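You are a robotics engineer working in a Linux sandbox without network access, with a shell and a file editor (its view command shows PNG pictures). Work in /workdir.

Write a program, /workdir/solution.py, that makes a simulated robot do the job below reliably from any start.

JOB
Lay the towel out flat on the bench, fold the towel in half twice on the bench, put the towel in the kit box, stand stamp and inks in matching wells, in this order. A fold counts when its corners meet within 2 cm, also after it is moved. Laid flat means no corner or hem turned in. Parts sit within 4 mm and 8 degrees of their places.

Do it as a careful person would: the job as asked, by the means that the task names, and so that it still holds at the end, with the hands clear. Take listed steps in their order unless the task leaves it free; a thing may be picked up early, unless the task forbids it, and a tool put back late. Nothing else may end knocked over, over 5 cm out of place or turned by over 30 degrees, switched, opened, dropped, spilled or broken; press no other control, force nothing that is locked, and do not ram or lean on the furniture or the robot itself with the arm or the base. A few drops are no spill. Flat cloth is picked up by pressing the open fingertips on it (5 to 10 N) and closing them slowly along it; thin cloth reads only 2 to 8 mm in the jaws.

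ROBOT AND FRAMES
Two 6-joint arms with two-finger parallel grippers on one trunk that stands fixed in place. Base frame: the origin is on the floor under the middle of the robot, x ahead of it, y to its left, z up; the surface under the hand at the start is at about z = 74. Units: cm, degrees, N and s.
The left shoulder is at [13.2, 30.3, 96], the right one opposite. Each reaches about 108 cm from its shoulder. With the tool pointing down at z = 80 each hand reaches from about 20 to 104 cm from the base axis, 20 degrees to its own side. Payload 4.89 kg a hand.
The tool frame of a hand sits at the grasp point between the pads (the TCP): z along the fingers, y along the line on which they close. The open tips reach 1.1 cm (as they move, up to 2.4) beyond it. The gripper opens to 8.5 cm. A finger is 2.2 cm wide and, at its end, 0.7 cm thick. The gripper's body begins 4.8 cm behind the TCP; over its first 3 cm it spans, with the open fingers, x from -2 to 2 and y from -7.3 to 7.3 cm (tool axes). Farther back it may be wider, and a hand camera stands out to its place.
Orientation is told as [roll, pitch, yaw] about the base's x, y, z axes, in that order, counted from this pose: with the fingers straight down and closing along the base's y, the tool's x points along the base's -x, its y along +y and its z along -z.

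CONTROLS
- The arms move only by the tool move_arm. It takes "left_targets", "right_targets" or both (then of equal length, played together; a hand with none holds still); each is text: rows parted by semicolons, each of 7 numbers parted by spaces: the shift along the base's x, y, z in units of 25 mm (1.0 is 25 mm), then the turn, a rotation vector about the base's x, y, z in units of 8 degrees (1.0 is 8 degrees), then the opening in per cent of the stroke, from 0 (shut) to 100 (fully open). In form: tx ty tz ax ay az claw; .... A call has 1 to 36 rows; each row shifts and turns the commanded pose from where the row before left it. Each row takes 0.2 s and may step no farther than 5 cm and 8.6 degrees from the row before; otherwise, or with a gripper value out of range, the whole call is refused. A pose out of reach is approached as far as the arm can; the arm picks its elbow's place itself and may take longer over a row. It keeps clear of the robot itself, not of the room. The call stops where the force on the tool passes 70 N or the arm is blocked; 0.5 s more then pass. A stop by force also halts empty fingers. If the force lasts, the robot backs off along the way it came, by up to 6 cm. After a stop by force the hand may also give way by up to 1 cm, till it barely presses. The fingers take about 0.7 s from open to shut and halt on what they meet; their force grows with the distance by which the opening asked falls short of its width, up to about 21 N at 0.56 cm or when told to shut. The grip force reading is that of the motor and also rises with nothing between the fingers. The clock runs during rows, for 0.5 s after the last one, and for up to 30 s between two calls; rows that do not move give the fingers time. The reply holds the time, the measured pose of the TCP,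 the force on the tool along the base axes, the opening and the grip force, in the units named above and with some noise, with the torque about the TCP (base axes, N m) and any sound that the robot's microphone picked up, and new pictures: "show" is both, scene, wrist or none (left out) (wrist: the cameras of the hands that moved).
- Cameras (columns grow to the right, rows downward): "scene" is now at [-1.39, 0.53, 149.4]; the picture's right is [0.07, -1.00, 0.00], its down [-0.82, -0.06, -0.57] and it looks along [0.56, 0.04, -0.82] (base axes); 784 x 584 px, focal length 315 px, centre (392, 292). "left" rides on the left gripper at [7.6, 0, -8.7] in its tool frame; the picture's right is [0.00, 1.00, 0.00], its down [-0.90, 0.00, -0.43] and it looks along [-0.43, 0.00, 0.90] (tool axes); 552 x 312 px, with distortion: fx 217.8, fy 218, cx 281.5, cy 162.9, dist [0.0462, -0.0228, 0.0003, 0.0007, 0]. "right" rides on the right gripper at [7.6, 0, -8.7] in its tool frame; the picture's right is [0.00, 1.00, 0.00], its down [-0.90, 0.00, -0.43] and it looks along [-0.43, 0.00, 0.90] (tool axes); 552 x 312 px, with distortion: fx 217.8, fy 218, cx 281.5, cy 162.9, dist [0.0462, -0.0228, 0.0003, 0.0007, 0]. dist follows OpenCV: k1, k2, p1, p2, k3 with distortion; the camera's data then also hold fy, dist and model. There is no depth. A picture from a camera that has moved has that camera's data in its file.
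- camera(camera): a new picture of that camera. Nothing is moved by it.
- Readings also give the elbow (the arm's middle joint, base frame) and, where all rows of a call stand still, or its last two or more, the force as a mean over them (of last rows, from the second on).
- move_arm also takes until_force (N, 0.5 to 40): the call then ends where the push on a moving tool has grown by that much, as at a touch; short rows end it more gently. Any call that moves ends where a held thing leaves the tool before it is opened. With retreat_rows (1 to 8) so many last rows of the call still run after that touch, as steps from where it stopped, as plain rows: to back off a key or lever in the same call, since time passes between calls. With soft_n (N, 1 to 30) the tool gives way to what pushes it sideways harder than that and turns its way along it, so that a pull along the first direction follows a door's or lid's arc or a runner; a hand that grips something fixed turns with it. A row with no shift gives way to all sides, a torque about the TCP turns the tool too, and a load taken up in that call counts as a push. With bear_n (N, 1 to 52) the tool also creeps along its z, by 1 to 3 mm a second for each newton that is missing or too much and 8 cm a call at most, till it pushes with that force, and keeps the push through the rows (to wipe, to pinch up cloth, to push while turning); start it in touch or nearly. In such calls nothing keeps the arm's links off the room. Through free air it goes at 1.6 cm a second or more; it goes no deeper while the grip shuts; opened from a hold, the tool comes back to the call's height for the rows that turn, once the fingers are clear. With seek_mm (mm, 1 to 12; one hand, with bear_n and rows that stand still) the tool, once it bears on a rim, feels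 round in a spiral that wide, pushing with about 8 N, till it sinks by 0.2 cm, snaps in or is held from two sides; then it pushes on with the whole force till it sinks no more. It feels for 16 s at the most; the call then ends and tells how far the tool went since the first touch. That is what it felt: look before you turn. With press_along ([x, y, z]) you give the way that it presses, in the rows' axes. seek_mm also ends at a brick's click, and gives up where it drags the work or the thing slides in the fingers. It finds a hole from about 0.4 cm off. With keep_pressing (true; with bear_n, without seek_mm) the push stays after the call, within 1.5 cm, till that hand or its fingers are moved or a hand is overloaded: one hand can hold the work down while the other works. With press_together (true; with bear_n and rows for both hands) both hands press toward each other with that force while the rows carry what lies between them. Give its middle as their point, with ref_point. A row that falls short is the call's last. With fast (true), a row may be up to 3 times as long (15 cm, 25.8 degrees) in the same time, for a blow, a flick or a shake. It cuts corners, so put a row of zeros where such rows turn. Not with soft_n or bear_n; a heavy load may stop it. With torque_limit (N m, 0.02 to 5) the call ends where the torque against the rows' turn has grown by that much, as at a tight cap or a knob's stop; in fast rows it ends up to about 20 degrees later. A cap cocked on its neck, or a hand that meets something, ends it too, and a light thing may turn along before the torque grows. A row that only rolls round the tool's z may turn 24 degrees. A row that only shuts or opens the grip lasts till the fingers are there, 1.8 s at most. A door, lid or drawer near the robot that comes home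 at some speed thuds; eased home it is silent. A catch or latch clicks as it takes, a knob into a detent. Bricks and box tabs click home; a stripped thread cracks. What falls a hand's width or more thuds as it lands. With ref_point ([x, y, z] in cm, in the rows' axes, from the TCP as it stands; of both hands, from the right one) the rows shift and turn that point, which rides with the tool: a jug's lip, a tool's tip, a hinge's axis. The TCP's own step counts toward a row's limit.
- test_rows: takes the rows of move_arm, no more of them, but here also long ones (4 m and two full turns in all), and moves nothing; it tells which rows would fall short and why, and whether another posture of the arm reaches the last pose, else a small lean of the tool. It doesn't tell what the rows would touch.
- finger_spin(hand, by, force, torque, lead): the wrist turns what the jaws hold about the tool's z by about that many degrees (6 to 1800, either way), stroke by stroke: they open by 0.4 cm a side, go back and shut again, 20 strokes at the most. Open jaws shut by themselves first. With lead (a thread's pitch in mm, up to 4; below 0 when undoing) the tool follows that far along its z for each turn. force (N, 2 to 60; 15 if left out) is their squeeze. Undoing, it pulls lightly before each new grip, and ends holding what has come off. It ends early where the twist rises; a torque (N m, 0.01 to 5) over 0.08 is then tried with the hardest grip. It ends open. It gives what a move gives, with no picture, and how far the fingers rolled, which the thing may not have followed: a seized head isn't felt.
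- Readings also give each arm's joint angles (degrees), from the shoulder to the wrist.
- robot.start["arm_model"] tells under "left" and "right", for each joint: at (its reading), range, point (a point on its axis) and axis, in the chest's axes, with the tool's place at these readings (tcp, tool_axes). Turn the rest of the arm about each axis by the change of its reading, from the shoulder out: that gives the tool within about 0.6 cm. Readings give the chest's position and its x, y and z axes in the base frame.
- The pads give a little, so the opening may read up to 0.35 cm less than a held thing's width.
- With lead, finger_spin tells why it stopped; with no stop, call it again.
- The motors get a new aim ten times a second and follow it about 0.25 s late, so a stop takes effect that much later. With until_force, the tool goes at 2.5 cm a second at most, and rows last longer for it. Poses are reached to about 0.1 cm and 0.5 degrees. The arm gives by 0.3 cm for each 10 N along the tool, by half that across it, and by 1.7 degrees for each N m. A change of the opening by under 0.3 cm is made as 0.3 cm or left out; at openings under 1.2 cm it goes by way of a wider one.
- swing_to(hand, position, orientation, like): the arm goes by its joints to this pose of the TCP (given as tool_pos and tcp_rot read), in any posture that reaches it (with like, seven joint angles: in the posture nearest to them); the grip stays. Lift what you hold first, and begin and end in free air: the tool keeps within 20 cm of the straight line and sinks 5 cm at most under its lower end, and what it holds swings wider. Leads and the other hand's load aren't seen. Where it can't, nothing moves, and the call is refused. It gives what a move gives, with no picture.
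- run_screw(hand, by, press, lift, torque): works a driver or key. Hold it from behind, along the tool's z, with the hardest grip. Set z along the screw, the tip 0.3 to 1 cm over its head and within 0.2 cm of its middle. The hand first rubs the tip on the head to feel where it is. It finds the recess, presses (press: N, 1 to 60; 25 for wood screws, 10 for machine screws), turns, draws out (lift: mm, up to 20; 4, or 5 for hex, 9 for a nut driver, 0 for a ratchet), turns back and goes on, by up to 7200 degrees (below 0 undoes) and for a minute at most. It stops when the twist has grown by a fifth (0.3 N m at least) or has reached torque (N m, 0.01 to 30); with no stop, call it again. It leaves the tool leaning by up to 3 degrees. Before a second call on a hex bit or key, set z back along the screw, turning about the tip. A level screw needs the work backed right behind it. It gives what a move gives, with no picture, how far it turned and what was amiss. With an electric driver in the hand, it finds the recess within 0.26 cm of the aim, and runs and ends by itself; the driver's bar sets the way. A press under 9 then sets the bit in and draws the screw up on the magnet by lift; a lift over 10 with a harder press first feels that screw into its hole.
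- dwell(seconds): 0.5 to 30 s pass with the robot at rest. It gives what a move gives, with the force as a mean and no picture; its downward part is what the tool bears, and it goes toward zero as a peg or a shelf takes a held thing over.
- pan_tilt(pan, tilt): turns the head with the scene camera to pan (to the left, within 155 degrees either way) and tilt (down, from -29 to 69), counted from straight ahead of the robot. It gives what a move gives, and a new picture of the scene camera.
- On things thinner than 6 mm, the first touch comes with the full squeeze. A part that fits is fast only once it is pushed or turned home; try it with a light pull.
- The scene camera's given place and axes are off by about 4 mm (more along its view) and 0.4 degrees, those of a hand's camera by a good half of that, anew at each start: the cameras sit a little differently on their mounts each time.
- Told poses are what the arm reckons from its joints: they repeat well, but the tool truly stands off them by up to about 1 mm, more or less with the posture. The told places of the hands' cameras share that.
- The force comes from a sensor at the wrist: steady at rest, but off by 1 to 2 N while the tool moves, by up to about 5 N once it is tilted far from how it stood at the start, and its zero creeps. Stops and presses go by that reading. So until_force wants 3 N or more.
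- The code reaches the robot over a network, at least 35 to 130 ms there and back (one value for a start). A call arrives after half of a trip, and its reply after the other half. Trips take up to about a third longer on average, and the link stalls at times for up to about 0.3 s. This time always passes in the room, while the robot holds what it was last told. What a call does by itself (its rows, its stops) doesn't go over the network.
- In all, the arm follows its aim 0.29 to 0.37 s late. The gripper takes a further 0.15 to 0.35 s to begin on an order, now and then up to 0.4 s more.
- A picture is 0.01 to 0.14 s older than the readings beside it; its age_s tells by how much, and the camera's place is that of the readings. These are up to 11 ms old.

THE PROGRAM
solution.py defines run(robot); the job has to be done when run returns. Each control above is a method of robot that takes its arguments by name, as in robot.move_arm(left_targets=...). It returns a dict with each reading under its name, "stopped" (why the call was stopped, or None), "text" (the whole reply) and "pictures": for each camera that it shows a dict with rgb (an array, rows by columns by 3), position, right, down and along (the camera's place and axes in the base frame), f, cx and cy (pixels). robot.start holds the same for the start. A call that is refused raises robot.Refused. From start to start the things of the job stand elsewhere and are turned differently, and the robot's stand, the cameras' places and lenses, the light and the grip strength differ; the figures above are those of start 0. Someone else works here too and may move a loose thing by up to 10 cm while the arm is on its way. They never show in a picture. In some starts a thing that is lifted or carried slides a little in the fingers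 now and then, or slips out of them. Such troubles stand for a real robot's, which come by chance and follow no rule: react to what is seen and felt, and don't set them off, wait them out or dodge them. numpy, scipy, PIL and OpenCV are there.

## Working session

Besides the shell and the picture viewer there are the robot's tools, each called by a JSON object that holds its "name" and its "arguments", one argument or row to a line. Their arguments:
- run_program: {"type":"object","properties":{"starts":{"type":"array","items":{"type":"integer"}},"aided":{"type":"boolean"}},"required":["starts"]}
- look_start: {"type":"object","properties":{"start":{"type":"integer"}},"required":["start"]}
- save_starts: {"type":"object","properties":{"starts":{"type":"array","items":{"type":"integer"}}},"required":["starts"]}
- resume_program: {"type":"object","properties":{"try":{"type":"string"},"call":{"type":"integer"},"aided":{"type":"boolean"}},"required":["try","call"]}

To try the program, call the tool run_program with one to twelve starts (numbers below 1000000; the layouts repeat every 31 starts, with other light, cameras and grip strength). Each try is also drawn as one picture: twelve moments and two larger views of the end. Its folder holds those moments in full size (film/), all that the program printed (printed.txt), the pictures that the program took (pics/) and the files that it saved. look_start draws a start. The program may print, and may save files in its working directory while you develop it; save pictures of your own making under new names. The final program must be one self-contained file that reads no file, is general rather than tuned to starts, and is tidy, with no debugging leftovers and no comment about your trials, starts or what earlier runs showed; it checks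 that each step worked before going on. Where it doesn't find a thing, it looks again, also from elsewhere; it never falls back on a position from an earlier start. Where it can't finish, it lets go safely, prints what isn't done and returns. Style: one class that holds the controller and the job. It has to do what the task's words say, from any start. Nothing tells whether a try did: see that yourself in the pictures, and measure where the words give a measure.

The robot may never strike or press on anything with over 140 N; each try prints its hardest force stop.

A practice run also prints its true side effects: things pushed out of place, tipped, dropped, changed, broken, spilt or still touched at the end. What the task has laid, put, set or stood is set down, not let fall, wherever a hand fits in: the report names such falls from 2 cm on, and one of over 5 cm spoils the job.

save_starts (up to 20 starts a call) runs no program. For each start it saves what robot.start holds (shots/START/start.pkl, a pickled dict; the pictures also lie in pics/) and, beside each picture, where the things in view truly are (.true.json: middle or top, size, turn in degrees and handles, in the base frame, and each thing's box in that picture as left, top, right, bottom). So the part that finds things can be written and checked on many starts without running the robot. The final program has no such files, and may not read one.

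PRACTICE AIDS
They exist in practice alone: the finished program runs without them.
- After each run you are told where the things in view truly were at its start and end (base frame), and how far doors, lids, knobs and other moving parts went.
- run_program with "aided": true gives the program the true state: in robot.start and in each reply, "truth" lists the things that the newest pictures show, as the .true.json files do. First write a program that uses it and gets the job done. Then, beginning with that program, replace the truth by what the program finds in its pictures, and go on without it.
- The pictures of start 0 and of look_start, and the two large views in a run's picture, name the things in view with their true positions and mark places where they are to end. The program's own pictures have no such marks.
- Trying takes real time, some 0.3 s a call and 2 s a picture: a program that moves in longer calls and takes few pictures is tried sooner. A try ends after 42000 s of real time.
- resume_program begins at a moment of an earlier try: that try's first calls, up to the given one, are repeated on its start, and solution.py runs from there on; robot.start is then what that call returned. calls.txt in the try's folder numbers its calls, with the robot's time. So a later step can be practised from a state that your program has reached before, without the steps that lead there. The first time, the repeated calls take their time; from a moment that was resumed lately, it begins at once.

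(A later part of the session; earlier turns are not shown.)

```bash
cd /workdir; cat tmp/fk.sh; cat $(grep -o 'tmp/[a-z0-9]*\.py' tmp/fk.sh | head -1); grep -h "settle" runs/098*/log.txt | head -4; grep -h "@site" runs/080*/log.txt; cat dev/off.py | head -40; ls shots | tr '\n' ' '
```

```text
cd /workdir; dev/build.sh dev/harness.py dev/gaps.py dev/x.py && (OMP_NUM_THREADS=1 timeout 560 python3 tmp/fake.py $1 > tmp/f1.txt 2>&1 & OMP_NUM_THREADS=1 timeout 560 python3 tmp/fake.py $2 > tmp/f2.txt 2>&1; wait; cat tmp/f1.txt tmp/f2.txt | cut -c1-220)
# smoke test of the motion code with a kinematic stand-in for the robot
import sys; sys.path.insert(0,'dev')
from off import *
def shp(j,c,u,L,W):
    v=j.leftward(u); K=[c+a*L/2*u+b*W/2*v for a,b in((1,1),(-1,1),(-1,-1),(1,-1))]
    o=j.evened(np.vstack([np.linspace(K[i],K[(i+1)%4],200)[:-1] for i in range(4)])); g=j.grid_around(c,40,1,74)
    return SimpleNamespace(outline=o,centre=c,area=L*W,cut=np.zeros(len(o),bool),pictures=[],grid=g,weave=np.ones((80,80),complex))
def fake(s):
    j=job(s); j.T=0; j.slack=2; j.low=99; j.W=0.19; j.least={2:.2,4:.25}; j.bites2=(3.4,); j.bites4=(4.,)
    def call(control,**k):
        n=0; R={h:np.array([r.split() for r in k[h+'_targets'].split(';')],float) for h in HANDS if h+'_targets' in k}
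        for h,r in R.items():
            assert len(r)<=36 and np.linalg.norm(r[:,:3],axis=1).max()<=(6 if 'fast' in k else 2) and np.linalg.norm(r[:,3:6],axis=1).max()<=8.6/8*(3 if 'fast' in k else 1),(len(r),r); n=len(r)
        for i in range(n):
            for h,r in R.items():
                j.state[h+'_tool_pos']=j.state[h+'_tool_pos']+2.5*r[i,:3]*(0.7 if 'until_force' in k else 1)
                j.state[h+'_tcp_rot']=(Rotation.from_rotvec(8*r[i,3:6],degrees=True)*Rotation.from_euler('xyz',j.state[h+'_tcp_rot'],degrees=True)).as_euler('xyz',degrees=True)
                j.state[h+'_grip_width']=max(r[i,6]*.085,.45)
            rb=j.room_between({h:j.pose(h) for h in HANDS})
            if rb<min(j.low-3,0.5): import traceback; print([f.name for f in traceback.extract_stack()][-7:-2],round(rb,1),j.pose("left"),j.pose("right"))
            j.low=min(j.low,rb)
        j.T+=n*.2+.5; j.state['stopped']=None; return {'stopped':None}
    j.call=call; j.picture=lambda c:None; j.find_box=lambda:None
    j.silhouette=lambda *a:j.shape
    j.towel_near=j.site.centre; j.park(*HANDS)
    return j
if __name__=='__main__':
  import time
  I=lambda v:str(np.round(v).astype(int).tolist()).replace(' ','')
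  for s in map(int,sys.argv[1:]):
    j=fake(s); j.shape=shp(j,j.on_site(0,0),j.site.left,47.3,34.4); o=[]
    j.W=.6; j.holding=lambda:[h for h in HANDS if j.opening[h]==0]; pl=j.plan_lift
    def plan(c):
        t=time.time(); p=pl(c)
        for q in [p]:
            H=q.holds; o.append('| >%s c%.1f s%d%d %ds '%(I([*q.berth.end,q.berth.heading]),q.cost,q.sense,q.crease.sense,time.time()-t)+I([H[0][h].lean for h in HANDS])+I([H[-1][h].tilt for h in HANDS]))
        return p
    j.plan_lift=plan; t=time.time(); insp=j.inspect
    def inspect(a,b,t):
        j.shape=shp(j,j.towel_near+np.random.randn(2)*.6,j.toward(j.hd+90*(a>30)+np.random.randn()*(1 if a>30 else 4)),a,b); return j.shape
    fly=j.fly
    def fl(p,l): j.hd=p.berth.heading; fly(p,l)
    j.inspect=inspect; j.fly=fl
    try:
        c=j.fold_lengthwise(j.shape); st=dict(j.state)
        for c.sense in (1,-1):
            j.state=dict(st); o.append('\n     '); j.box_towel(j.fold_across(c))
    except RuntimeError as e: o.append(str(e)[4:40]*('hangs' not in str(e)))
    print(s,I(j.site.centre),round(j.T),round(time.time()-t),round(j.low,1),*o,flush=True)
5 t298 r13 settle  l[65.0,11.1,73.1,-3.2,0.1,-0.0] F[0.1,0.8,2.0] w8.25 stopped in row 9 (left hand): the force on the tool changed by as much as was asked; the c
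6 t300 r25 settle  r[63.7,-12.0,73.2,-2.8,-0.3,-0.2] F[-2.4,-0.7,1.5] w8.21 stopped in row 10 (right hand): the force on the tool changed by as much as was asked; the
19 t345 r129 pick_up/pinch_ridge/settle  l[65.6,6.0,74.3,-3.0,13.9,-0.7] F[0.9,1.4,1.9] w4.64 stopped in row 9 (left hand): the force on the tool changed by as much as was asked; the c
20 t348 r140 pick_up/pinch_ridge/settle  r[78.4,5.4,74.3,176.9,-6.9,0.3] F[-2.1,-1.0,1.2] w4.6 stopped in row 8 (right hand): the force on the tool changed by as much as was asked; the 
>> @site [69. 19.] 0.0
>> @site [77.  5.] 0.0
>> @site [77. 26.] 0.0
>> @site [88.  4.] 0.0
>> @site [87.  4.] 0.0
>> @site [84. -1.] 0.0
>> @site [90. -1.] 0.0
>> @site [65. 10.] 0.0
>> @site [69. 34.] 0.0
>> @site [79. 15.] 0.0
>> @site [70. 25.] 0.0
>> @site [72. 21.] -15.0
import sys,pickle,numpy as np
sys.path.insert(0,'/workdir/dev')
from core import *
np.set_printoptions(precision=1,suppress=True,linewidth=200)
LAY={0:(67,15.5),1:(82,-29.5),2:(67,10.5),3:(82,-19.5),4:(87,-14.5),5:(97,-34.5),6:(87,-24.5),7:(77,-24.5),8:(67,-24.5),9:(92,-29.5),11:(62,-9.5),12:(62,10.5),15:(97,-24.5),16:(72,20.5),17:(102,-19.5),18:(72,15.5),22:(77,10.5),25:(82,-39.5),26:(72,-19.5),29:(87,-54.5)}
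def job(s):
    st=pickle.load(open('/workdir/shots/%d/start.pkl'%s,'rb'))
    j=KitJob(SimpleNamespace(start=st)); b=np.array(LAY[s])+[.3,0]
    g=j.grid(ROOM,.5,74); P=g.points[...,:2]
    j.bench=SimpleNamespace(grid=g,back=np.array([1.,0]),depth=b[0]+41.5,inside=np.min([41.5,79]-abs(P-b),axis=2),clutter=np.linalg.norm(P-b-[-5.3,-58],axis=2)<14)
    c=b+[-23.5,5]; j.box=SimpleNamespace(along=np.array([1.,0]),across=np.array([0,1.]),centre=c,bay=c+[0,3.3])
    j.parts={n:b+[-21+d,-18] for n,d in zip(INKS+('stamp',),(-12,-6,6,12,0))}
    j.mark_obstacles()
    import glob
    cs=[c for c in sorted(glob.glob('/workdir/runs/0[3-9]*_start%d/ctx00*.pkl'%s))]
    cs=[c for c in cs if hasattr(pickle.load(open(c,'rb'))['bench'],'depth')] if len(cs)<4 else cs
    if cs:
        d=pickle.load(open(cs[-1],'rb')); j.bench,j.box,j.parts=d['bench'],d['box'],d['parts']
    j.real=bool(cs); j.site=j.choose_site(); return j
import glob,json
from t5 import recs
_R={}
def replay(run,n,j=None):
    """the job as it was at camera call n of a run, and that picture"""
    R=_R.setdefault(run,None) or recs('/workdir/runs/'+run); _R[run]=R
    cams=[r for r in R if r[1] in('camera','pan_tilt')]; fs=sorted(glob.glob(f'/workdir/runs/{run}/pics/*.png'),key=lambda f:int(f.split('/')[-1].split('_')[0]))[-len(cams):]
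    r,f=min(zip(cams,fs),key=lambda x:abs(x[0][0]-n+.1))
    if j is None:
        j=KitJob(SimpleNamespace(start=r[2])); cs=sorted(glob.glob(f'/workdir/runs/{run}/ctx*.pkl'))
        vars(j).update(pickle.load(open(([c for c in cs if int(c.split('ctx')[1][:-4])<=n] or cs[:1])[-1],'rb')))
    j.state.update(r[2]); j.truth=r[3]; raw=json.load(open(f[:-3]+'json')); raw['rgb']=cv2.imread(f)[...,::-1]; j.file=f
    return j,j.prepared(f.split('_')[-1][:-4],raw)
def sheet(T,c):
    T=list(T); T+=[T[0]*0]*(-len(T)%c); cv2.imwrite('/workdir/tmp/a.png',np.vstack([np.hstack(T[i:i+c]) for i in range(0,len(T),c)]))
0 1 10 11 12 13 14 15 16 17 18 19 2 20 21 22 23 24 25 26 27 28 29 3 30 31 32 33 34 35 36 37 38 39 4 5 6 7 8 9 
```

```bash
cd /workdir; cat dev/ed.py; cat > tmp/e100.py <<'E'
import sys; sys.path.insert(0,'dev')
from ed import *
F='60_fold.py'
method(F,'pinch_ruck','''    def pinch_ruck(self, poses, way):
        """Pinch up both layers of a halved towel.

        At the hems a pinch takes the upper layer only.  Lifting it raises a narrow ruck in
        both, which that hand then grips lower down.
        """
        hem_hand = max(HANDS, key=lambda hand: poses[hand][:2] @ self.leftward(way))
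        self.pinch_ridge(poses, way)
        for height in RUCK_HEIGHTS[:-1]:
            self.go({hand: [self.shifted(pose, z=BENCH_Z + height)] for hand, pose in poses.items()}, step=1.2)
        self.set_jaws([hem_hand], RUCK_OPENING)
        self.go({hem_hand: [self.shifted(poses[hem_hand], z=BENCH_Z + RUCK_HEIGHTS[-1])]}, step=1.2)
        self.set_jaws([hem_hand], 0.0)
''')
sub(F,'''    def fold_across(self, crease):''','''    def press_fold(self, crease):
        """Dab along the strip's folded side with the open fingertips, so that it stays sharp."""
        way = self.toward(crease.heading)
        middle = crease.middle - (crease.span / 2 + GRIP_INSET - 1.3) * self.leftward(way)
        way *= np.sign(way[1])
        for along in DABS:
            options = {hand: list(self.dabbing_stands(hand, middle + (along + SIDE[hand] * 11.6) * way, way))
                       for hand in HANDS}
            stands = self.cheapest(options, DAB_OPENING)
            if stands is None:
                continue
            if any(abs(stand.pose - self.pose(hand)).max() > 7.5 for hand, stand in stands.items()):
                self.travel({hand: self.raised(stand.pose, 2.3) for hand, stand in stands.items()},
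                            opening=DAB_OPENING)
            self.play({hand: [self.shifted(self.pose(hand), z=stand.pose[2] + 2.3),
                              *(self.raised(stand.pose, by) for by in (2.3, 0.6, 0, 0))]
                       for hand, stand in stands.items()}, [1, 2, 1, 1, 2])
        self.lift(HANDS, 5)

    def dabbing_stands(self, hand, point, way):
        """The poses in which both open fingertips bear on the cloth round a point."""
        for pose in self.stances(hand, point, way, 0.0, DAB_OPENING):
            sloping, _, upright = abs(self.turn_of(pose).as_matrix()[2])
            pose[2] += FINGERTIP_HALVES[0] * sloping - self.shortening(DAB_OPENING) * upright + 0.08
            yield SimpleNamespace(pose=pose, cost=np.hypot(*pose[4:6]) + abs(pose - self.pose(hand))[3:].sum() / 2)

    def fold_across(self, crease):''')
sub(F,'''        plan = self.plan_lift(crease)
        self.pick_up(plan, self.pinch_ruck)''','''        plan = self.plan_lift(crease)
        self.press_fold(crease)
        self.pick_up(plan, self.pinch_ruck)''')
sub('00_head.py','''RUCK_LIFT, RUCK_GRIP = 10.0, 4.2        # heights of the hands at a ruck's two ends
''','''RUCK_HEIGHTS, RUCK_OPENING = (6.0, 3.2, 1.8), 2.8       # a ruck is raised, set down, and gripped
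DABS, DAB_OPENING = np.arange(-6.6, 6.7, 2.2), 8.2      # along each half of the first fold
''')
E
python3 tmp/e100.py; python3 -c "
import numpy as np
n=4;xs=np.r_[np.arange(n)*8.8/n,]-19.6+1.4; xs=np.r_[xs,xs[1:]+8.8-2.2]; print(xs+11.6)"; grep -n "'laid'\|laid" dev/gaps.py | head
```

```text
def sub(f,a,b):
    f='/workdir/src/'+f if '/' not in f else f
    s=open(f).read(); assert s.count(a)==1,(f,a,s.count(a)); open(f,'w').write(s.replace(a,b))
def method(f,name,new):
    import re
    f='/workdir/src/'+f; s=open(f).read()
    m=re.search(r'(    @staticmethod\n)?    def '+name+r'\(.*?\n(?=\n    (def |@|# ---)|\n*\Z)',s,re.S); assert m,name
    rest=s[m.end():]
    open(f,'w').write(s[:m.start()]+(new.strip('\n')+'\n'+rest if new else rest[1:]))
[-6.6 -4.4 -2.2  0.   2.2  4.4  6.6]
```

```bash
cd /workdir; cat > dev/r.py <<'E'
OPS='j.box_towel(j.fold_across(strip()))'
_log=log
def log(*a):
    _log(*a)
    if str(a[0])[:4] in('>> K','>> V','>> P'): print(' '.join(map(str,a))[3:])
@resumed
def run(j):
    j.limit=5000; T0=time.time(); j.picture('scene'); j.towel_near=np.array(j.truth['towel']['centre'][:2])
    def strip():
        shape=j.find_towel(); j.inner=np.isin(range(4),INNER[j.key]); return j.crease_of(shape,j.heading(shape.centre-C_(j)[:,:2].mean(0))+90,2)
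    exec(OPS,dict(globals(),**locals()))
INNER={'080_start25:110': [0, 1], '080_start13:276': [2, 3], '080_start11:119': [0, 1], '080_start5:112': [0, 1]}
def landing(j,c,code):
    p=j.plan_lift(c); j.press_fold(c); j.pick_up(p,j.pinch_ruck); way=j.toward(p.berth.heading)
    def land(paths):
        paths={h:np.array([j.shifted(q,-9*way) for q in v]) for h,v in paths.items()}
        def K(tag):
            m=(j.pose('left')+j.pose('right'))[:3]/2; k=C_(j)[j.order]-m; L=-k[:,2] if tag=='hang' else -k[:,:2]@way
            print(tag,j.n,'len',F_(L-L[1:3].mean()),'(%.1f)'%L[1:3].mean(),'y',F_(abs(k[:,:2]@j.leftward(way))),'z',F_(k[:,2]+m[2]-74.1),*[j.width(h) for h in HANDS])
        def P(h,d,z,tilt):
            q=paths[h][-1]; T=j.turn_of(j.at(q,0,0,-(tilt-abs(p.holds[-1][h].tilt))*way))
            return j.unwound(h,j.pose_of(j.shifted(q,d*way,74+z)[:3],T*j.turn_of(q)))
        def to(*steps): j.carry({h:[P(h,*s) for s in steps] for h in HANDS},step=1.6,ease=3); K(str(steps[-1]))
        def swing():
            j.draw_down=lambda paths:None; j.swing_down(paths); K('swung')
        def up(): j.carry({h:[v[1],v[0]] for h,v in paths.items()},step=2.2,ease=6); K('hang')
        K('hang'); exec(code,dict(globals(),**locals()))
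    j.fly(p,land); j.release_ridge(); K_(j,'see')
E
dev/v.sh "OPS='landing(j,strip(),\"swing(); to((-4,4.5,35),(0,2.5,35)); to((4,2.5,35)); to((7,1.1,28)); to((12,1.1,28)); up(); swing(); to((-5,6,20),(1,1.1,28)); to((8,1.1,28))\")'"
```

```text
16:18:51
```

{"name": "resume_program", "arguments": {
  "try": "080_start11",
  "call": 119,
  "aided": true
}}

```text
start 11: the program ran to its end; ended at 411 s after 39 calls; force stops 0; side effects: none; picture: runs/099_start11/film.png
truly, at the start (base frame, cm): towel middle [51.0, 49.5, 76.4], its own corners [[47.1, 62.4, 74.2], [57.1, 50.6, 74.1], [39.1, 42.3, 74.1], [48.7, 59.0, 77.1]], 17% lying open; bench top [62.3, -9.5, 74.0], turned -90.0 degrees; kit box top [38.8, -1.2, 74.5], turned -90.0 degrees; dot stamp middle [43.6, -28.6, 77.6], turned 178.0 degrees; red ink pot middle [50.6, -30.0, 76.9], turned -94.0 degrees; yellow ink pot middle [37.0, -28.3, 76.9], turned -92.0 degrees; green ink pot middle [30.4, -28.1, 76.9], turned -92.0 degrees; blue ink pot middle [56.8, -29.2, 76.9], turned -92.0 degrees; ink tray middle [43.6, -28.6, 74.5], turned -92.0 degrees; kit box middle [38.8, -4.5, 75.8], turned -90.0 degrees
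truly, at the end (base frame, cm): towel middle [57.7, 22.9, 74.4], its own corners [[62.2, 9.5, 74.1], [62.0, 9.4, 74.1], [61.6, 9.5, 74.8], [59.6, 9.9, 74.4]], 27% lying open; bench top [62.3, -9.5, 74.0], turned -90.0 degrees; kit box top [38.8, -1.2, 74.5], turned -90.0 degrees; dot stamp middle [43.6, -28.6, 77.6], turned 178.0 degrees; red ink pot middle [50.6, -30.0, 76.9], turned -94.0 degrees; yellow ink pot middle [37.0, -28.3, 76.9], turned -92.0 degrees; green ink pot middle [30.4, -28.1, 76.9], turned -92.0 degrees; blue ink pot middle [56.8, -29.2, 76.9], turned -92.0 degrees; kit box middle [38.8, -4.5, 75.8], turned -90.0 degrees; ink tray middle [43.6, -28.6, 74.5], turned -92.0 degrees
PLAN [71.9, 5.8, 266.8]>[50,30,147] c3.8 sense 1/0 span 12.8 drop 21.8 [90,14,14,30] [-90,-7,-7,40]
K f2.start 13 r -0.2  0.2 -0.3  0.2 t  0.3 -0.3  0.2 -0.2 at 23.7 16.5 z  0.0  0.0  0.0  0.1 | 48.0/48.0 | top 0.9 w 8.17 8.21
K f2.pin 24 r -0.7  0.1  0.2  0.4 t  0.8 -0.2 -0.4 -0.3 at 20.0 17.1 z  0.1  0.2  0.0  0.1 | 40.6/40.6 | top 4.7 w 0.3 0.42
K f2.hang 26 r -0.5  0.5  0.1 -0.1 t  0.9 -0.7 -0.6  0.4 at 20.7 18.4 | 2.3/2.4 | top 26.6 w 0.3 0.42
hang 26 len -1.6  0.1 -0.1 -1.0 (21.3) y 10.2  9.6  9.4 10.2 z  3.9  2.2  2.5  3.3 0.3 0.42
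swung 28 len -0.2 -0.2  0.2  1.5 (3.7) y  9.6  9.1  8.6  8.8 z  4.0  2.2  2.5  3.3 0.3 0.42
(0, 2.5, 35) 29 len -2.8 -0.1  0.1 -0.6 (20.9) y 10.7  9.7  9.5 10.3 z  0.3  0.0  0.1  0.3 0.3 0.42
(4, 2.5, 35) 30 len -2.7 -0.1  0.1 -0.6 (20.8) y 11.0  9.9  9.8 10.5 z  0.3  0.0  0.1  0.3 0.3 0.42
(7, 1.1, 28) 31 len -2.6 -0.1  0.1 -0.7 (20.9) y 11.2 10.3 10.1 10.8 z  0.3  0.0  0.1  0.3 0.3 0.42
(12, 1.1, 28) 32 len -2.5 -0.1  0.1 -0.7 (20.8) y 11.2 10.3 10.2 10.9 z  0.3  0.0  0.1  0.3 0.3 0.42
hang 33 len -1.8  0.2 -0.2 -1.0 (21.5) y 10.7  9.7  9.9 10.2 z  3.9  1.9  2.4  3.1 0.3 0.42
swung 35 len -0.5 -0.1  0.1  1.1 (4.3) y 10.1  8.9  9.1  9.2 z  4.1  2.1  2.6  3.3 0.3 0.42
(1, 1.1, 28) 36 len -2.4  0.1 -0.1 -0.5 (21.1) y 10.7  9.5  9.7  9.9 z  0.3  0.0  0.0  0.7 0.34 0.42
(8, 1.1, 28) 37 len -2.3  0.1 -0.1 -0.4 (20.8) y 11.3 10.2 10.4 10.5 z  0.3  0.0  0.0  0.7 0.3 0.42
K f2.see 39 r -0.9  0.4  0.4  0.2 t  1.5 -0.8 -0.5 -0.2 at 21.1 19.2 z  0.3  0.0  0.0  0.7 | 2.6/2.6 | top 1.8 w 1.82 1.79
```

```bash
cd /workdir; ls runs/099_start11/film | tr '\n' ' '; python3 tmp/seq2.py 099 | tail -7 | cut -c1-150; python3 -c "
import cv2,glob
for f in sorted(glob.glob('runs/099_start11/film/*.png'))[-3:]: print(f,cv2.imread(f).shape)"
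```

```text
00_289s.png 01_289s.png 02_289s.png 03_314s.png 04_330s.png 05_330s.png 06_351s.png 07_351s.png 08_372s.png 09_393s.png 10_393s.png 11_411s.png 33 fly/carry x [-45.5 -45.5 -46.3 -44.4] y [10.  10.3 10.6 11. ] z [1.9 2.4 3.1 3.9] top 26.5 [-44.8  -6.7  26. ]
34 swing_down/carry x [-39.5 -39.5 -40.7 -39. ] y [10.2 10.4 10.8 11. ] z [2.1 2.7 3.5 4.1] top 26.6 [-38.1  -6.7  26. ]
35 /swing_down/play x [-47.8 -47.9 -48.9 -47.4] y [ 9.4  9.5  9.6 10.5] z [2.1 2.6 3.3 4.1] top 26.5 [-41.8  -6.5  26. ]
36 fly/carry x [-28.8 -28.5 -28.2 -26.3] y [ 9.9 10.1 10.3 11.1] z [0.  0.  0.7 0.3] top 3.6 [-6.3 -6.8  3. ]
37 fly/carry x [-21.4 -21.3 -20.9 -19. ] y [10.5 10.7 10.9 11.6] z [0.  0.  0.7 0.3] top 3.6 [ 0.4 -6.9  3.1]
38 e_ridge/set_jaws x [-21.4 -21.3 -20.9 -19. ] y [10.5 10.7 10.9 11.6] z [0.  0.  0.7 0.3] top 3.6 [ 0.5 -7.   3.1]
39 release_ridge x [-21.4 -21.3 -20.9 -19. ] y [10.5 10.7 10.9 11.6] z [0.  0.  0.7 0.3] top 1.8 [  6.4 -16.7  15.1]
runs/099_start11/film/09_393s.png (400, 640, 3)
runs/099_start11/film/10_393s.png (400, 640, 3)
runs/099_start11/film/11_411s.png (400, 640, 3)
```

```bash
cd /workdir; grep -E "^(19|20|21|22|23|24|28|35) " runs/099_start11/log.txt | cut -c1-260; for r in 096 097 098; do grep -E "stroke|set_jaws" runs/${r}_*/log.txt | sed -E 's/[lr]\[[^]]*\] F\[[^]]*\]//g' | head -4; done
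```

```text
19 t351 r196 pinch_ruck/pinch_ridge/stroke  l[65.7,6.0,74.5,-2.6,14.2,-0.7] F[1.3,0.2,11.0] w0.3 r[78.4,5.5,74.5,176.7,-6.6,0.6] F[-1.3,-1.6,9.9] w0.46 
20 t353 r211 pick_up/pinch_ruck  l[65.5,6.3,79.4,-3.2,13.7,-0.4] F[2.1,0.5,0.1] w0.3 r[78.2,5.4,79.3,177.0,-7.6,0.1] F[-2.2,-1.0,-0.3] w0.46 
21 t354 r221 pick_up/pinch_ruck  l[65.5,6.0,77.2,-3.5,13.8,-1.0] F[3.0,0.8,0.7] w0.3 r[78.3,5.4,77.2,176.5,-6.9,0.6] F[-3.6,-0.9,-0.1] w0.46 
22 t356 r229 pick_up/pinch_ruck/set_jaws  r[78.4,5.4,77.2,176.5,-6.9,0.6] F[-1.1,-1.2,0.4] w2.85 
23 t357 r236 pick_up/pinch_ruck  r[78.3,5.4,75.8,177.0,-6.8,0.1] F[-1.2,-1.3,0.2] w2.85 
24 t359 r244 pick_up/pinch_ruck/set_jaws  r[78.3,5.4,75.8,177.0,-6.8,0.1] F[-1.7,-1.4,0.3] w0.42 
28 t373 r324 fly/swing_down/play  l[88.4,12.0,97.8,-123.6,-4.5,-14.0] F[-0.8,-5.7,1.6] w0.3 r[84.2,-0.3,97.7,56.8,4.0,6.1] F[0.4,5.7,-1.4] w0.42 
35 t397 r469 fly/swing_down/play  l[88.4,12.1,97.8,-123.6,-4.4,-13.9] F[0.1,-4.8,2.3] w0.3 r[84.3,-0.3,97.8,57.1,4.0,6.1] F[0.6,5.1,-1.1] w0.42 
25 t328 r165 pick_up/pinch_ridge/stroke   w0.73  w0.38 
28 t333 r191 pick_up/set_jaws   w2.76 
30 t336 r203 pick_up/set_jaws   w0.49 
42 t356 r349 release_ridge/set_jaws   w1.85  w1.78 
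23 t327 r234 pick_up/pinch_ridge/stroke   w0.94  w0.38 
26 t332 r268 pick_up/set_jaws   w2.76 
28 t335 r285 pick_up/set_jaws   w0.38 
34 t354 r437 release_ridge/set_jaws   w1.78  w1.78 
21 t357 r201 pick_up/pinch_ridge/stroke   w0.49  w0.46 
24 t362 r233 pick_up/set_jaws   w2.85 
26 t365 r252 pick_up/set_jaws   w0.46 
32 t385 r383 release_ridge/set_jaws   w1.82  w1.79 
```

```bash
cd /workdir; cat >> dev/r.py <<'E'
RUCK=''; OFF=0
def _ruck(j,P,way):
    if not RUCK: return KitJob.pinch_ruck(j,P,way)
    hem=j.leftward(way); a,b=sorted(HANDS,key=lambda h:P[h][:2]@hem); k0=C_(j)[j.order][:,:2]-(P[a]+P[b])[:2]/2; print('off %.2f'%(k0@way).mean())
    def K(tag): k=C_(j)[j.order][:,:2]-(P[a]+P[b])[:2]/2; print(tag,j.n,'dx',F_(abs(k@way)-abs(k0@way)),'dy',F_((k-k0)@hem),'top %.1f'%(j.truth['towel']['top_z']-74),j.width(a),j.width(b))
    def first(op=4.6): j.pinch_ridge({a:P[a]},way,op); K('first')
    def both(op=4.6): j.pinch_ridge(P,way,op); K('both')
    def to(za,zb,inb=0,op=None):
        if op: j.set_jaws([b],op)
        j.go({a:[j.shifted(P[a],z=74+za)],b:[j.shifted(P[b],-inb*hem,74+zb)]},step=1.2); K('to')
    def spread(o0,o1,f=4):
        j.set_jaws([b],o0); j.settle({b:P[b]}); K('down'); j.stroke({b:0*way},o1,f,(1,5,2)); K('spread')
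    def shut(): j.set_jaws([b],0.); K('shut')
    def pic(): j.picture(b)
    exec(RUCK,dict(globals(),**locals()))
Dev.pinch_ruck=_ruck
def quick(j,c):
    p=j.plan_lift(c); j.press_fold(c); j.pick_up(p,j.pinch_ruck); j.fly(p,j.swing_down); K_(j,'see')
E
python3 - <<'E'
import sys; sys.path.insert(0,'/workdir/dev')
from ed import *
sub('/workdir/dev/gaps.py',"s='r %s t %s at %s'%(F_(d@[.81,.59]),F_(d@[-.59,.81]),F_(q.mean(0)))","d=q-q[1:3].mean(0); s='len %s out %s at %s'%(F_(d[:,0]),F_(d[:,1]),F_(q[1:3].mean(0)))")
E
dev/v.sh "OPS='quick(j,strip())'; RUCK='both(); pic(); to(6,6); pic(); to(3.2,3.2); pic(); spread(4.5,7); pic(); to(3.2,1.8); pic(); shut(); pic()'"
```

```text
16:32:21
```

{"name": "resume_program", "arguments": {
  "try": "080_start11",
  "call": 119,
  "aided": true
}}

```text
start 11: the program ran to its end; ended at 349 s after 21 calls; force stops 0; side effects: towel is still touched; picture: runs/100_start11/film.png
truly, at the start (base frame, cm): towel middle [51.0, 49.5, 76.4], its own corners [[47.1, 62.4, 74.2], [57.1, 50.6, 74.1], [39.1, 42.3, 74.1], [48.7, 59.0, 77.1]], 17% lying open; bench top [62.3, -9.5, 74.0], turned -90.0 degrees; kit box top [38.8, -1.2, 74.5], turned -90.0 degrees; dot stamp middle [43.6, -28.6, 77.6], turned 178.0 degrees; red ink pot middle [50.6, -30.0, 76.9], turned -94.0 degrees; yellow ink pot middle [37.0, -28.3, 76.9], turned -92.0 degrees; green ink pot middle [30.4, -28.1, 76.9], turned -92.0 degrees; blue ink pot middle [56.8, -29.2, 76.9], turned -92.0 degrees; ink tray middle [43.6, -28.6, 74.5], turned -92.0 degrees; kit box middle [38.8, -4.5, 75.8], turned -90.0 degrees
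truly, at the end (base frame, cm): towel middle [72.0, 5.9, 74.7], its own corners [[78.9, -16.1, 74.2], [80.8, 26.9, 74.1], [80.8, 27.2, 74.2], [79.3, -15.2, 74.2]], 46% lying open; bench top [62.3, -9.5, 74.0], turned -90.0 degrees; kit box top [38.8, -1.2, 74.5], turned -90.0 degrees; red ink pot middle [50.6, -30.0, 76.9], turned -94.0 degrees; green ink pot middle [30.4, -28.1, 76.9], turned -92.0 degrees; blue ink pot middle [56.8, -29.2, 76.9], turned -92.0 degrees; kit box middle [38.8, -4.5, 75.8], turned -90.0 degrees; ink tray middle [43.6, -28.6, 74.5], turned -92.0 degrees
PLAN [72.0, 5.8, 266.9]>[50,30,147] c3.8 sense 1/0 span 12.8 drop 21.8 [90,14,14,30] [-90,-7,-7,40]
K f2.start 13 len -0.3  0.3 -0.3  0.3 out  0.2 -0.1  0.1  0.1 at 23.7 16.4 z  0.0  0.0  0.0  0.1 | 48.0/48.0 | top 1.0 w 8.25 8.21
off 0.01
both 19 dx -2.4 -2.5 -1.5 -1.8 dy  0.3  0.3 -0.4 -0.4 top 2.1 0.0 0.87
EXC ow 5 (left hand): the held thing left the tool; the commanded pose is now the measured one
```

```bash
cd /workdir; dev/lp.sh 6
```

```text
(no output)
```

View /workdir/tmp/a.png

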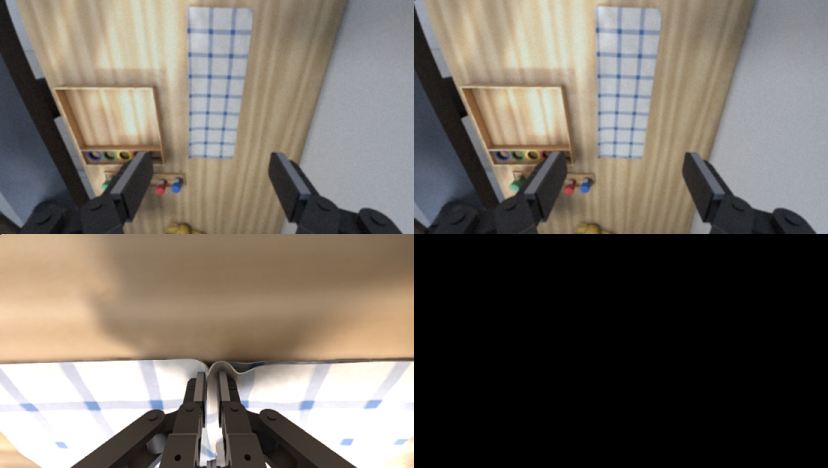

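```bash
cd /workdir; grep -E "^(17|18|19) " runs/100_start11/log.txt | cut -c1-200; dev/v.sh "OPS='c=strip(); c.drop-=1.7; quick(j,c)'; RUCK='both(8.0); pic(); to(6,6); pic()'"
```

```text
17 t337 r105 pick_up/pinch_ridge/settle  l[65.6,6.1,74.3,-3.2,14.0,-0.9] F[0.8,1.2,2.0] w4.64 stopped in row 9 (left hand): the force on the tool changed by as much as was asked; the c
18 t339 r116 pick_up/pinch_ridge/settle  r[78.4,5.4,74.3,177.1,-7.1,0.4] F[-1.4,-1.1,1.4] w4.6 stopped in row 9 (right hand): the force on the tool changed by as much as was asked; the 
19 t348 r170 pick_up/pinch_ridge/stroke  l[65.7,6.1,74.5,-3.0,14.3,-1.0] F[1.4,1.3,10.8] w0.0 r[78.4,5.4,74.5,177.2,-6.7,0.4] F[-2.8,-2.8,10.6] w0.87 
16:36:30
```

{"name": "resume_program", "arguments": {
  "try": "080_start11",
  "call": 119,
  "aided": true
}}

```text
start 11: the program ran to its end; ended at 370 s after 27 calls; force stops 0; side effects: towel is still touched; picture: runs/101_start11/film.png
truly, at the start (base frame, cm): towel middle [51.0, 49.5, 76.4], its own corners [[47.1, 62.4, 74.2], [57.1, 50.6, 74.1], [39.1, 42.3, 74.1], [48.7, 59.0, 77.1]], 17% lying open; bench top [62.3, -9.5, 74.0], turned -90.0 degrees; kit box top [38.8, -1.2, 74.5], turned -90.0 degrees; dot stamp middle [43.6, -28.6, 77.6], turned 178.0 degrees; red ink pot middle [50.6, -30.0, 76.9], turned -94.0 degrees; yellow ink pot middle [37.0, -28.3, 76.9], turned -92.0 degrees; green ink pot middle [30.4, -28.1, 76.9], turned -92.0 degrees; blue ink pot middle [56.8, -29.2, 76.9], turned -92.0 degrees; ink tray middle [43.6, -28.6, 74.5], turned -92.0 degrees; kit box middle [38.8, -4.5, 75.8], turned -90.0 degrees
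truly, at the end (base frame, cm): towel middle [58.5, 25.1, 74.9], its own corners [[64.6, 12.9, 74.1], [63.9, 12.0, 74.1], [63.5, 11.9, 74.5], [62.7, 13.0, 74.3]], 25% lying open; bench top [62.3, -9.5, 74.0], turned -90.0 degrees; kit box top [38.8, -1.2, 74.5], turned -90.0 degrees; red ink pot middle [50.6, -30.0, 76.9], turned -94.0 degrees; green ink pot middle [30.4, -28.1, 76.9], turned -92.0 degrees; blue ink pot middle [56.8, -29.2, 76.9], turned -92.0 degrees; kit box middle [38.8, -4.5, 75.8], turned -90.0 degrees
PLAN [72.0, 5.8, 266.9]>[51,30,147] c3.3 sense 1/0 span 12.8 drop 20.1 [90,14,14,40] [-90,-7,-7,40]
K f2.start 13 len -0.2  0.3 -0.3  0.3 out  0.2 -0.1  0.1  0.1 at 23.6 16.4 z  0.0  0.0  0.0  0.1 | 47.9/47.9 | top 0.9 w 8.13 8.21
off -0.01
both 19 dx -3.8 -3.7 -3.3 -3.8 dy -0.8 -0.8  0.2  0.4 top 3.3 0.46 0.84
to 21 dx -6.0 -5.9 -4.6 -5.1 dy -0.3 -0.3  0.2  0.6 top 8.2 0.46 0.49
K f2.pin 22 len -1.0 -0.4  0.4  0.5 out -0.1 -0.4  0.4  0.7 at 18.4 16.4 z  0.1  0.0  0.0  0.1 | 36.9/36.9 | top 8.2 w 0.46 0.49
K f2.hang 24 len -0.9  0.1 -0.1 -0.4 out  0.1 -0.7  0.7  1.0 at 21.0 15.5 | 2.0/2.1 | top 24.8 w 0.46 0.46
K f2.see 27 len -1.6  0.0 -0.0 -0.3 out  0.4 -0.6  0.6  0.9 at 20.7 16.1 z  0.2  0.0  0.0  0.4 | 1.9/1.9 | top 4.7 w 0.46 0.46
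```

```bash
cd /workdir; dev/lp.sh 2
```

```text
(no output)
```

View /workdir/tmp/a.png

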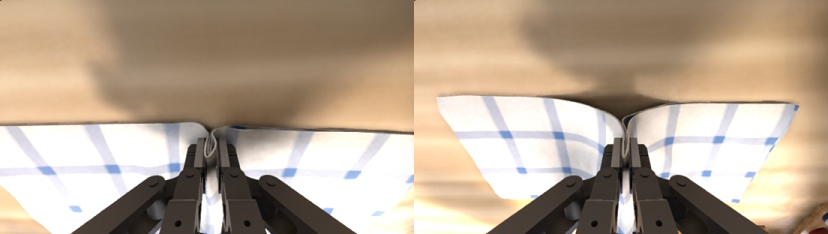

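```bash
cd /workdir; python3 -c "
import cv2,glob,numpy as np
a=cv2.imread(sorted(glob.glob('runs/101_start11/film/*.png'))[-1]); b=cv2.imread(glob.glob('shots/11/pics/*scene.png')[0]); c=cv2.imread(glob.glob('shots/17/pics/*scene.png')[0])
cv2.imwrite('tmp/a.png',np.hstack([a,cv2.resize(b,(537,400)),cv2.resize(c,(537,400))]))"; grep -n -i "brink" tmp/e46.py | head -20 | cut -c1-200
```

```text
56:            left=edges[1][0], brink=edges[1][1],
182:            if self.bench.brink - self.clasp_place(placing) @ self.bench.left < 12:
213:        way = (self.bench.brink - 5.0 - PAD_LONG + TOW_POINT - start @ left) * left
235:                point=end + (self.bench.brink + beyond - end @ self.bench.left) / (out @ self.bench.left) * out,
271:        self.bench.brink = self.brink_in(picture, end)
286:    def brink_in(self, picture, near):
288:        across = self.bench.brink + np.arange(-3.5, 3.5, 0.05)
```

View /workdir/tmp/a.png

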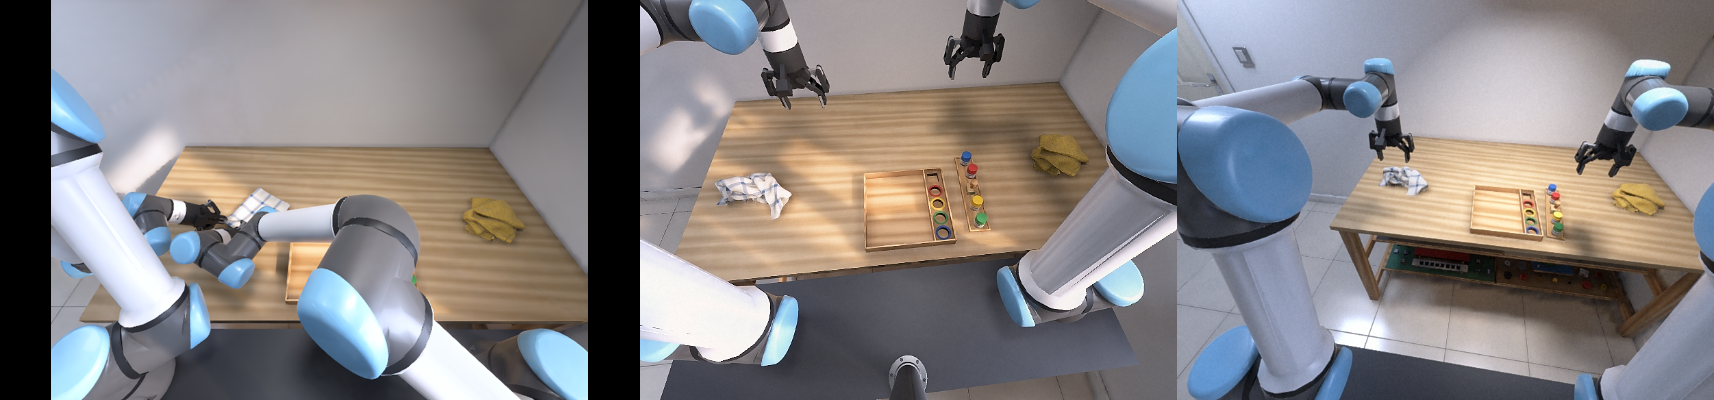

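```bash
cd /workdir; cat >> dev/r.py <<'E'
def edge(j,c,prof=((1,7,1,2,0),(1,6,.45,0,0),(1,-5,0,7.5,20),(0,8,0,2.5,30),(0,0,0,2,30))):
    e=j.truth['bench_top']['top'][0]-41.8 if 'bench_top' in j.truth else -j.bench.edges[2][1]; print('edge',e,j.bench.edges[2])
    j.berths_on_bench=lambda c:[SimpleNamespace(end=np.array([e+c.drop+3,y]),heading=0.,floor=74.,profile=prof,trouble=0) for y in(j.box.centre[1]+30,j.box.centre[1]+40)]
    p=j.plan_lift(c); j.press_fold(c); j.pick_up(p,j.pinch_ruck); j.fly(p,j.draw_down); K_(j,'see'); j.release_ridge(); K_(j,'see')
E
dev/v.sh "OPS='c=strip(); c.drop-=1.7; edge(j,c)'; RUCK='both(8.0); to(6,6)'"
```

```text
16:44:46
```

{"name": "resume_program", "arguments": {
  "try": "080_start25",
  "call": 110,
  "aided": true
}}

```text
start 25: the program ran to its end; ended at 342 s after 28 calls; force stops 0; side effects: none; picture: runs/102_start25/film.png
truly, at the start (base frame, cm): towel middle [76.7, 16.5, 76.3], its own corners [[73.8, 28.4, 74.1], [82.9, 17.0, 74.1], [65.1, 9.1, 74.1], [75.8, 28.2, 74.4]], 16% lying open; bench top [82.3, -39.5, 74.0], turned -90.0 degrees; kit box top [58.8, -31.2, 74.5], turned -90.0 degrees; dot stamp middle [60.2, -56.6, 77.6], turned 173.0 degrees; red ink pot middle [66.8, -57.3, 76.9], turned -97.0 degrees; yellow ink pot middle [53.7, -55.8, 76.9], turned -97.0 degrees; green ink pot middle [48.0, -56.3, 76.9], turned -50.0 degrees; blue ink pot middle [73.3, -58.1, 76.9], turned -97.0 degrees; kit box middle [58.8, -34.5, 75.8], turned -90.0 degrees; ink tray middle [60.2, -56.6, 74.5], turned -97.0 degrees
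truly, at the end (base frame, cm): towel middle [54.3, -3.5, 74.6], its own corners [[39.7, -6.2, 74.1], [40.2, -3.6, 74.4], [44.4, -12.7, 74.1], [42.9, -13.0, 74.1]], 29% lying open; bench top [82.3, -39.5, 74.0], turned -90.0 degrees; kit box top [58.8, -31.2, 74.5], turned -90.0 degrees; dot stamp middle [60.2, -56.6, 77.6], turned 173.0 degrees; red ink pot middle [66.8, -57.3, 76.9], turned -97.0 degrees; yellow ink pot middle [53.7, -55.8, 76.9], turned -97.0 degrees; green ink pot middle [48.0, -56.3, 76.9], turned -50.0 degrees; blue ink pot middle [73.3, -58.1, 76.9], turned -97.0 degrees; kit box middle [58.8, -34.5, 75.8], turned -90.0 degrees; ink tray middle [60.2, -56.6, 74.5], turned -97.0 degrees
edge 40.5 (array([-1.,  0.]), np.float64(-40.45))
PLAN [69.9, 10.7, 255.6]>[64,-5,0] c1.2 sense -1/0 span 13.0 drop 20.1 [90,7,7,-30] [-90,-7,-7,-30]
K f2.start 15 len -0.3 -0.3  0.3  0.6 out  0.3  0.1 -0.1  0.0 at 23.6 17.2 z  0.3  0.0  0.0  0.0 | 47.5/47.5 | top 0.9 w 8.22 8.12
off 0.37
both 21 dx -3.6 -3.3 -3.6 -3.5 dy  0.2  0.0  0.3  0.3 top 3.2 0.88 1.01
to 22 dx -5.4 -5.2 -4.8 -4.8 dy -0.4 -0.5 -0.1 -0.1 top 8.3 0.45 1.01
K f2.pin 22 len -0.7 -0.5  0.5  0.7 out  0.3 -0.1  0.1  0.3 at 18.6 16.9 z  0.3  0.0  0.0  0.0 | 37.5/37.5 | top 8.3 w 0.45 1.01
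K f2.hang 25 len -3.0 -0.5  0.5 -1.8 out  6.9 -0.7  0.7  6.8 at 22.5 10.0 | 8.7/8.7 | top 25.0 w 0.45 1.05
K f2.see 26 len -4.4 -0.2  0.2 -2.9 out  6.7 -0.2  0.2  7.0 at 23.7  9.9 z  0.0  0.2  0.0  0.0 | 10.0/10.0 | top 4.8 w 0.38 1.01
K f2.see 28 len -4.4 -0.2  0.2 -2.9 out  6.7 -0.2  0.2  7.0 at 23.7  9.9 z  0.0  0.3  0.0  0.0 | 10.0/10.0 | top 3.3 w 1.78 1.78
```

```bash
cd /workdir; python3 - <<'E'
import sys; sys.path.insert(0,'/workdir/dev')
from ed import *
sub('/workdir/dev/r.py',"    def pic():","""    def clear():
        for z in (2.0,1.4,.9,.6):
            for h in HANDS:
                if j.width(h)>.6: j.picture(h); j.set_jaws([h],2.4); j.go({h:[j.shifted(P[h],z=74+z)]}); j.picture(h); j.set_jaws([h],0.); K('clear')
    def pic():""")
E
dev/v.sh "OPS='c=strip(); c.drop-=1.7; edge(j,c)'; RUCK='both(8.0); to(4,4); to(2,2); clear(); pic(); to(6,6)'"
```

```text
16:51:03
```

{"name": "resume_program", "arguments": {
  "try": "080_start25",
  "call": 110,
  "aided": true
}}

```text
start 25: the program ran to its end; ended at 357 s after 45 calls; force stops 0; side effects: none; picture: runs/103_start25/film.png
truly, at the start (base frame, cm): towel middle [76.7, 16.5, 76.3], its own corners [[73.8, 28.4, 74.1], [82.9, 17.0, 74.1], [65.1, 9.1, 74.1], [75.8, 28.2, 74.4]], 16% lying open; bench top [82.3, -39.5, 74.0], turned -90.0 degrees; kit box top [58.8, -31.2, 74.5], turned -90.0 degrees; dot stamp middle [60.2, -56.6, 77.6], turned 173.0 degrees; red ink pot middle [66.8, -57.3, 76.9], turned -97.0 degrees; yellow ink pot middle [53.7, -55.8, 76.9], turned -97.0 degrees; green ink pot middle [48.0, -56.3, 76.9], turned -50.0 degrees; blue ink pot middle [73.3, -58.1, 76.9], turned -97.0 degrees; kit box middle [58.8, -34.5, 75.8], turned -90.0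 degrees; ink tray middle [60.2, -56.6, 74.5], turned -97.0 degrees
truly, at the end (base frame, cm): towel middle [55.7, -5.7, 74.4], its own corners [[44.7, -13.7, 74.4], [43.9, -13.2, 74.3], [45.1, -14.4, 74.1], [44.4, -13.7, 74.4]], 26% lying open; bench top [82.3, -39.5, 74.0], turned -90.0 degrees; kit box top [58.8, -31.2, 74.5], turned -90.0 degrees; dot stamp middle [60.2, -56.6, 77.6], turned 173.0 degrees; red ink pot middle [66.8, -57.3, 76.9], turned -97.0 degrees; yellow ink pot middle [53.7, -55.8, 76.9], turned -97.0 degrees; blue ink pot middle [73.3, -58.1, 76.9], turned -97.0 degrees; kit box middle [58.8, -34.5, 75.8], turned -90.0 degrees; ink tray middle [60.2, -56.6, 74.5], turned -97.0 degrees
edge 40.5 (array([-1.,  0.]), np.float64(-40.45))
PLAN [69.9, 10.7, 255.6]>[64,-5,0] c1.2 sense -1/0 span 13.0 drop 20.1 [90,7,7,-30] [-90,-7,-7,-30]
K f2.start 15 len -0.4 -0.3  0.3  0.5 out  0.5  0.1 -0.1  0.1 at 23.6 17.1 z  0.4  0.0  0.0  0.0 | 47.4/47.4 | top 0.9 w 8.22 8.01
off 0.37
both 21 dx -3.5 -3.4 -3.5 -3.5 dy -0.0  0.0  0.3  0.2 top 3.3 0.77 1.05
to 22 dx -4.1 -4.0 -3.9 -3.9 dy -0.4 -0.3  0.3  0.2 top 6.3 0.73 1.05
to 23 dx -4.1 -4.0 -3.9 -3.9 dy -0.4 -0.3  0.3  0.2 top 4.9 0.73 1.05
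clear 28 dx -4.1 -4.0 -4.2 -4.2 dy -0.4 -0.3 -0.5 -0.6 top 4.9 0.53 1.05
clear 33 dx -4.1 -4.0 -4.2 -4.2 dy -0.4 -0.3 -0.5 -0.6 top 4.7 0.53 0.91
clear 38 dx -4.0 -4.0 -5.5 -5.5 dy -0.4 -0.3  0.5  0.4 top 4.9 0.53 0.49
to 40 dx -5.6 -5.5 -6.6 -6.6 dy -0.1 -0.0  0.5  0.4 top 9.5 0.53 0.49
K f2.pin 40 len  0.0  0.3 -0.3 -0.0 out  0.2 -0.1  0.1  0.3 at 17.5 17.3 z  0.3  0.0  0.0  0.0 | 35.3/35.3 | top 9.5 w 0.53 0.49
K f2.hang 42 len -0.5  0.5 -0.5  0.2 out  1.3 -0.2  0.2  0.4 at 19.9 16.7 | 3.2/3.3 | top 25.5 w 0.49 0.49
K f2.see 43 len -0.8  0.4 -0.4 -0.1 out  1.0 -0.2  0.2  0.2 at 19.3 17.3 z  0.0  0.2  0.3  0.4 | 1.7/1.7 | top 5.2 w 0.49 0.49
K f2.see 45 len -0.8  0.4 -0.4 -0.1 out  1.0 -0.2  0.2  0.2 at 19.3 17.3 z  0.0  0.2  0.3  0.3 | 1.7/1.7 | top 2.9 w 1.75 1.78
```

```bash
cd /workdir; dev/lp.sh 4
```

```text
(no output)
```

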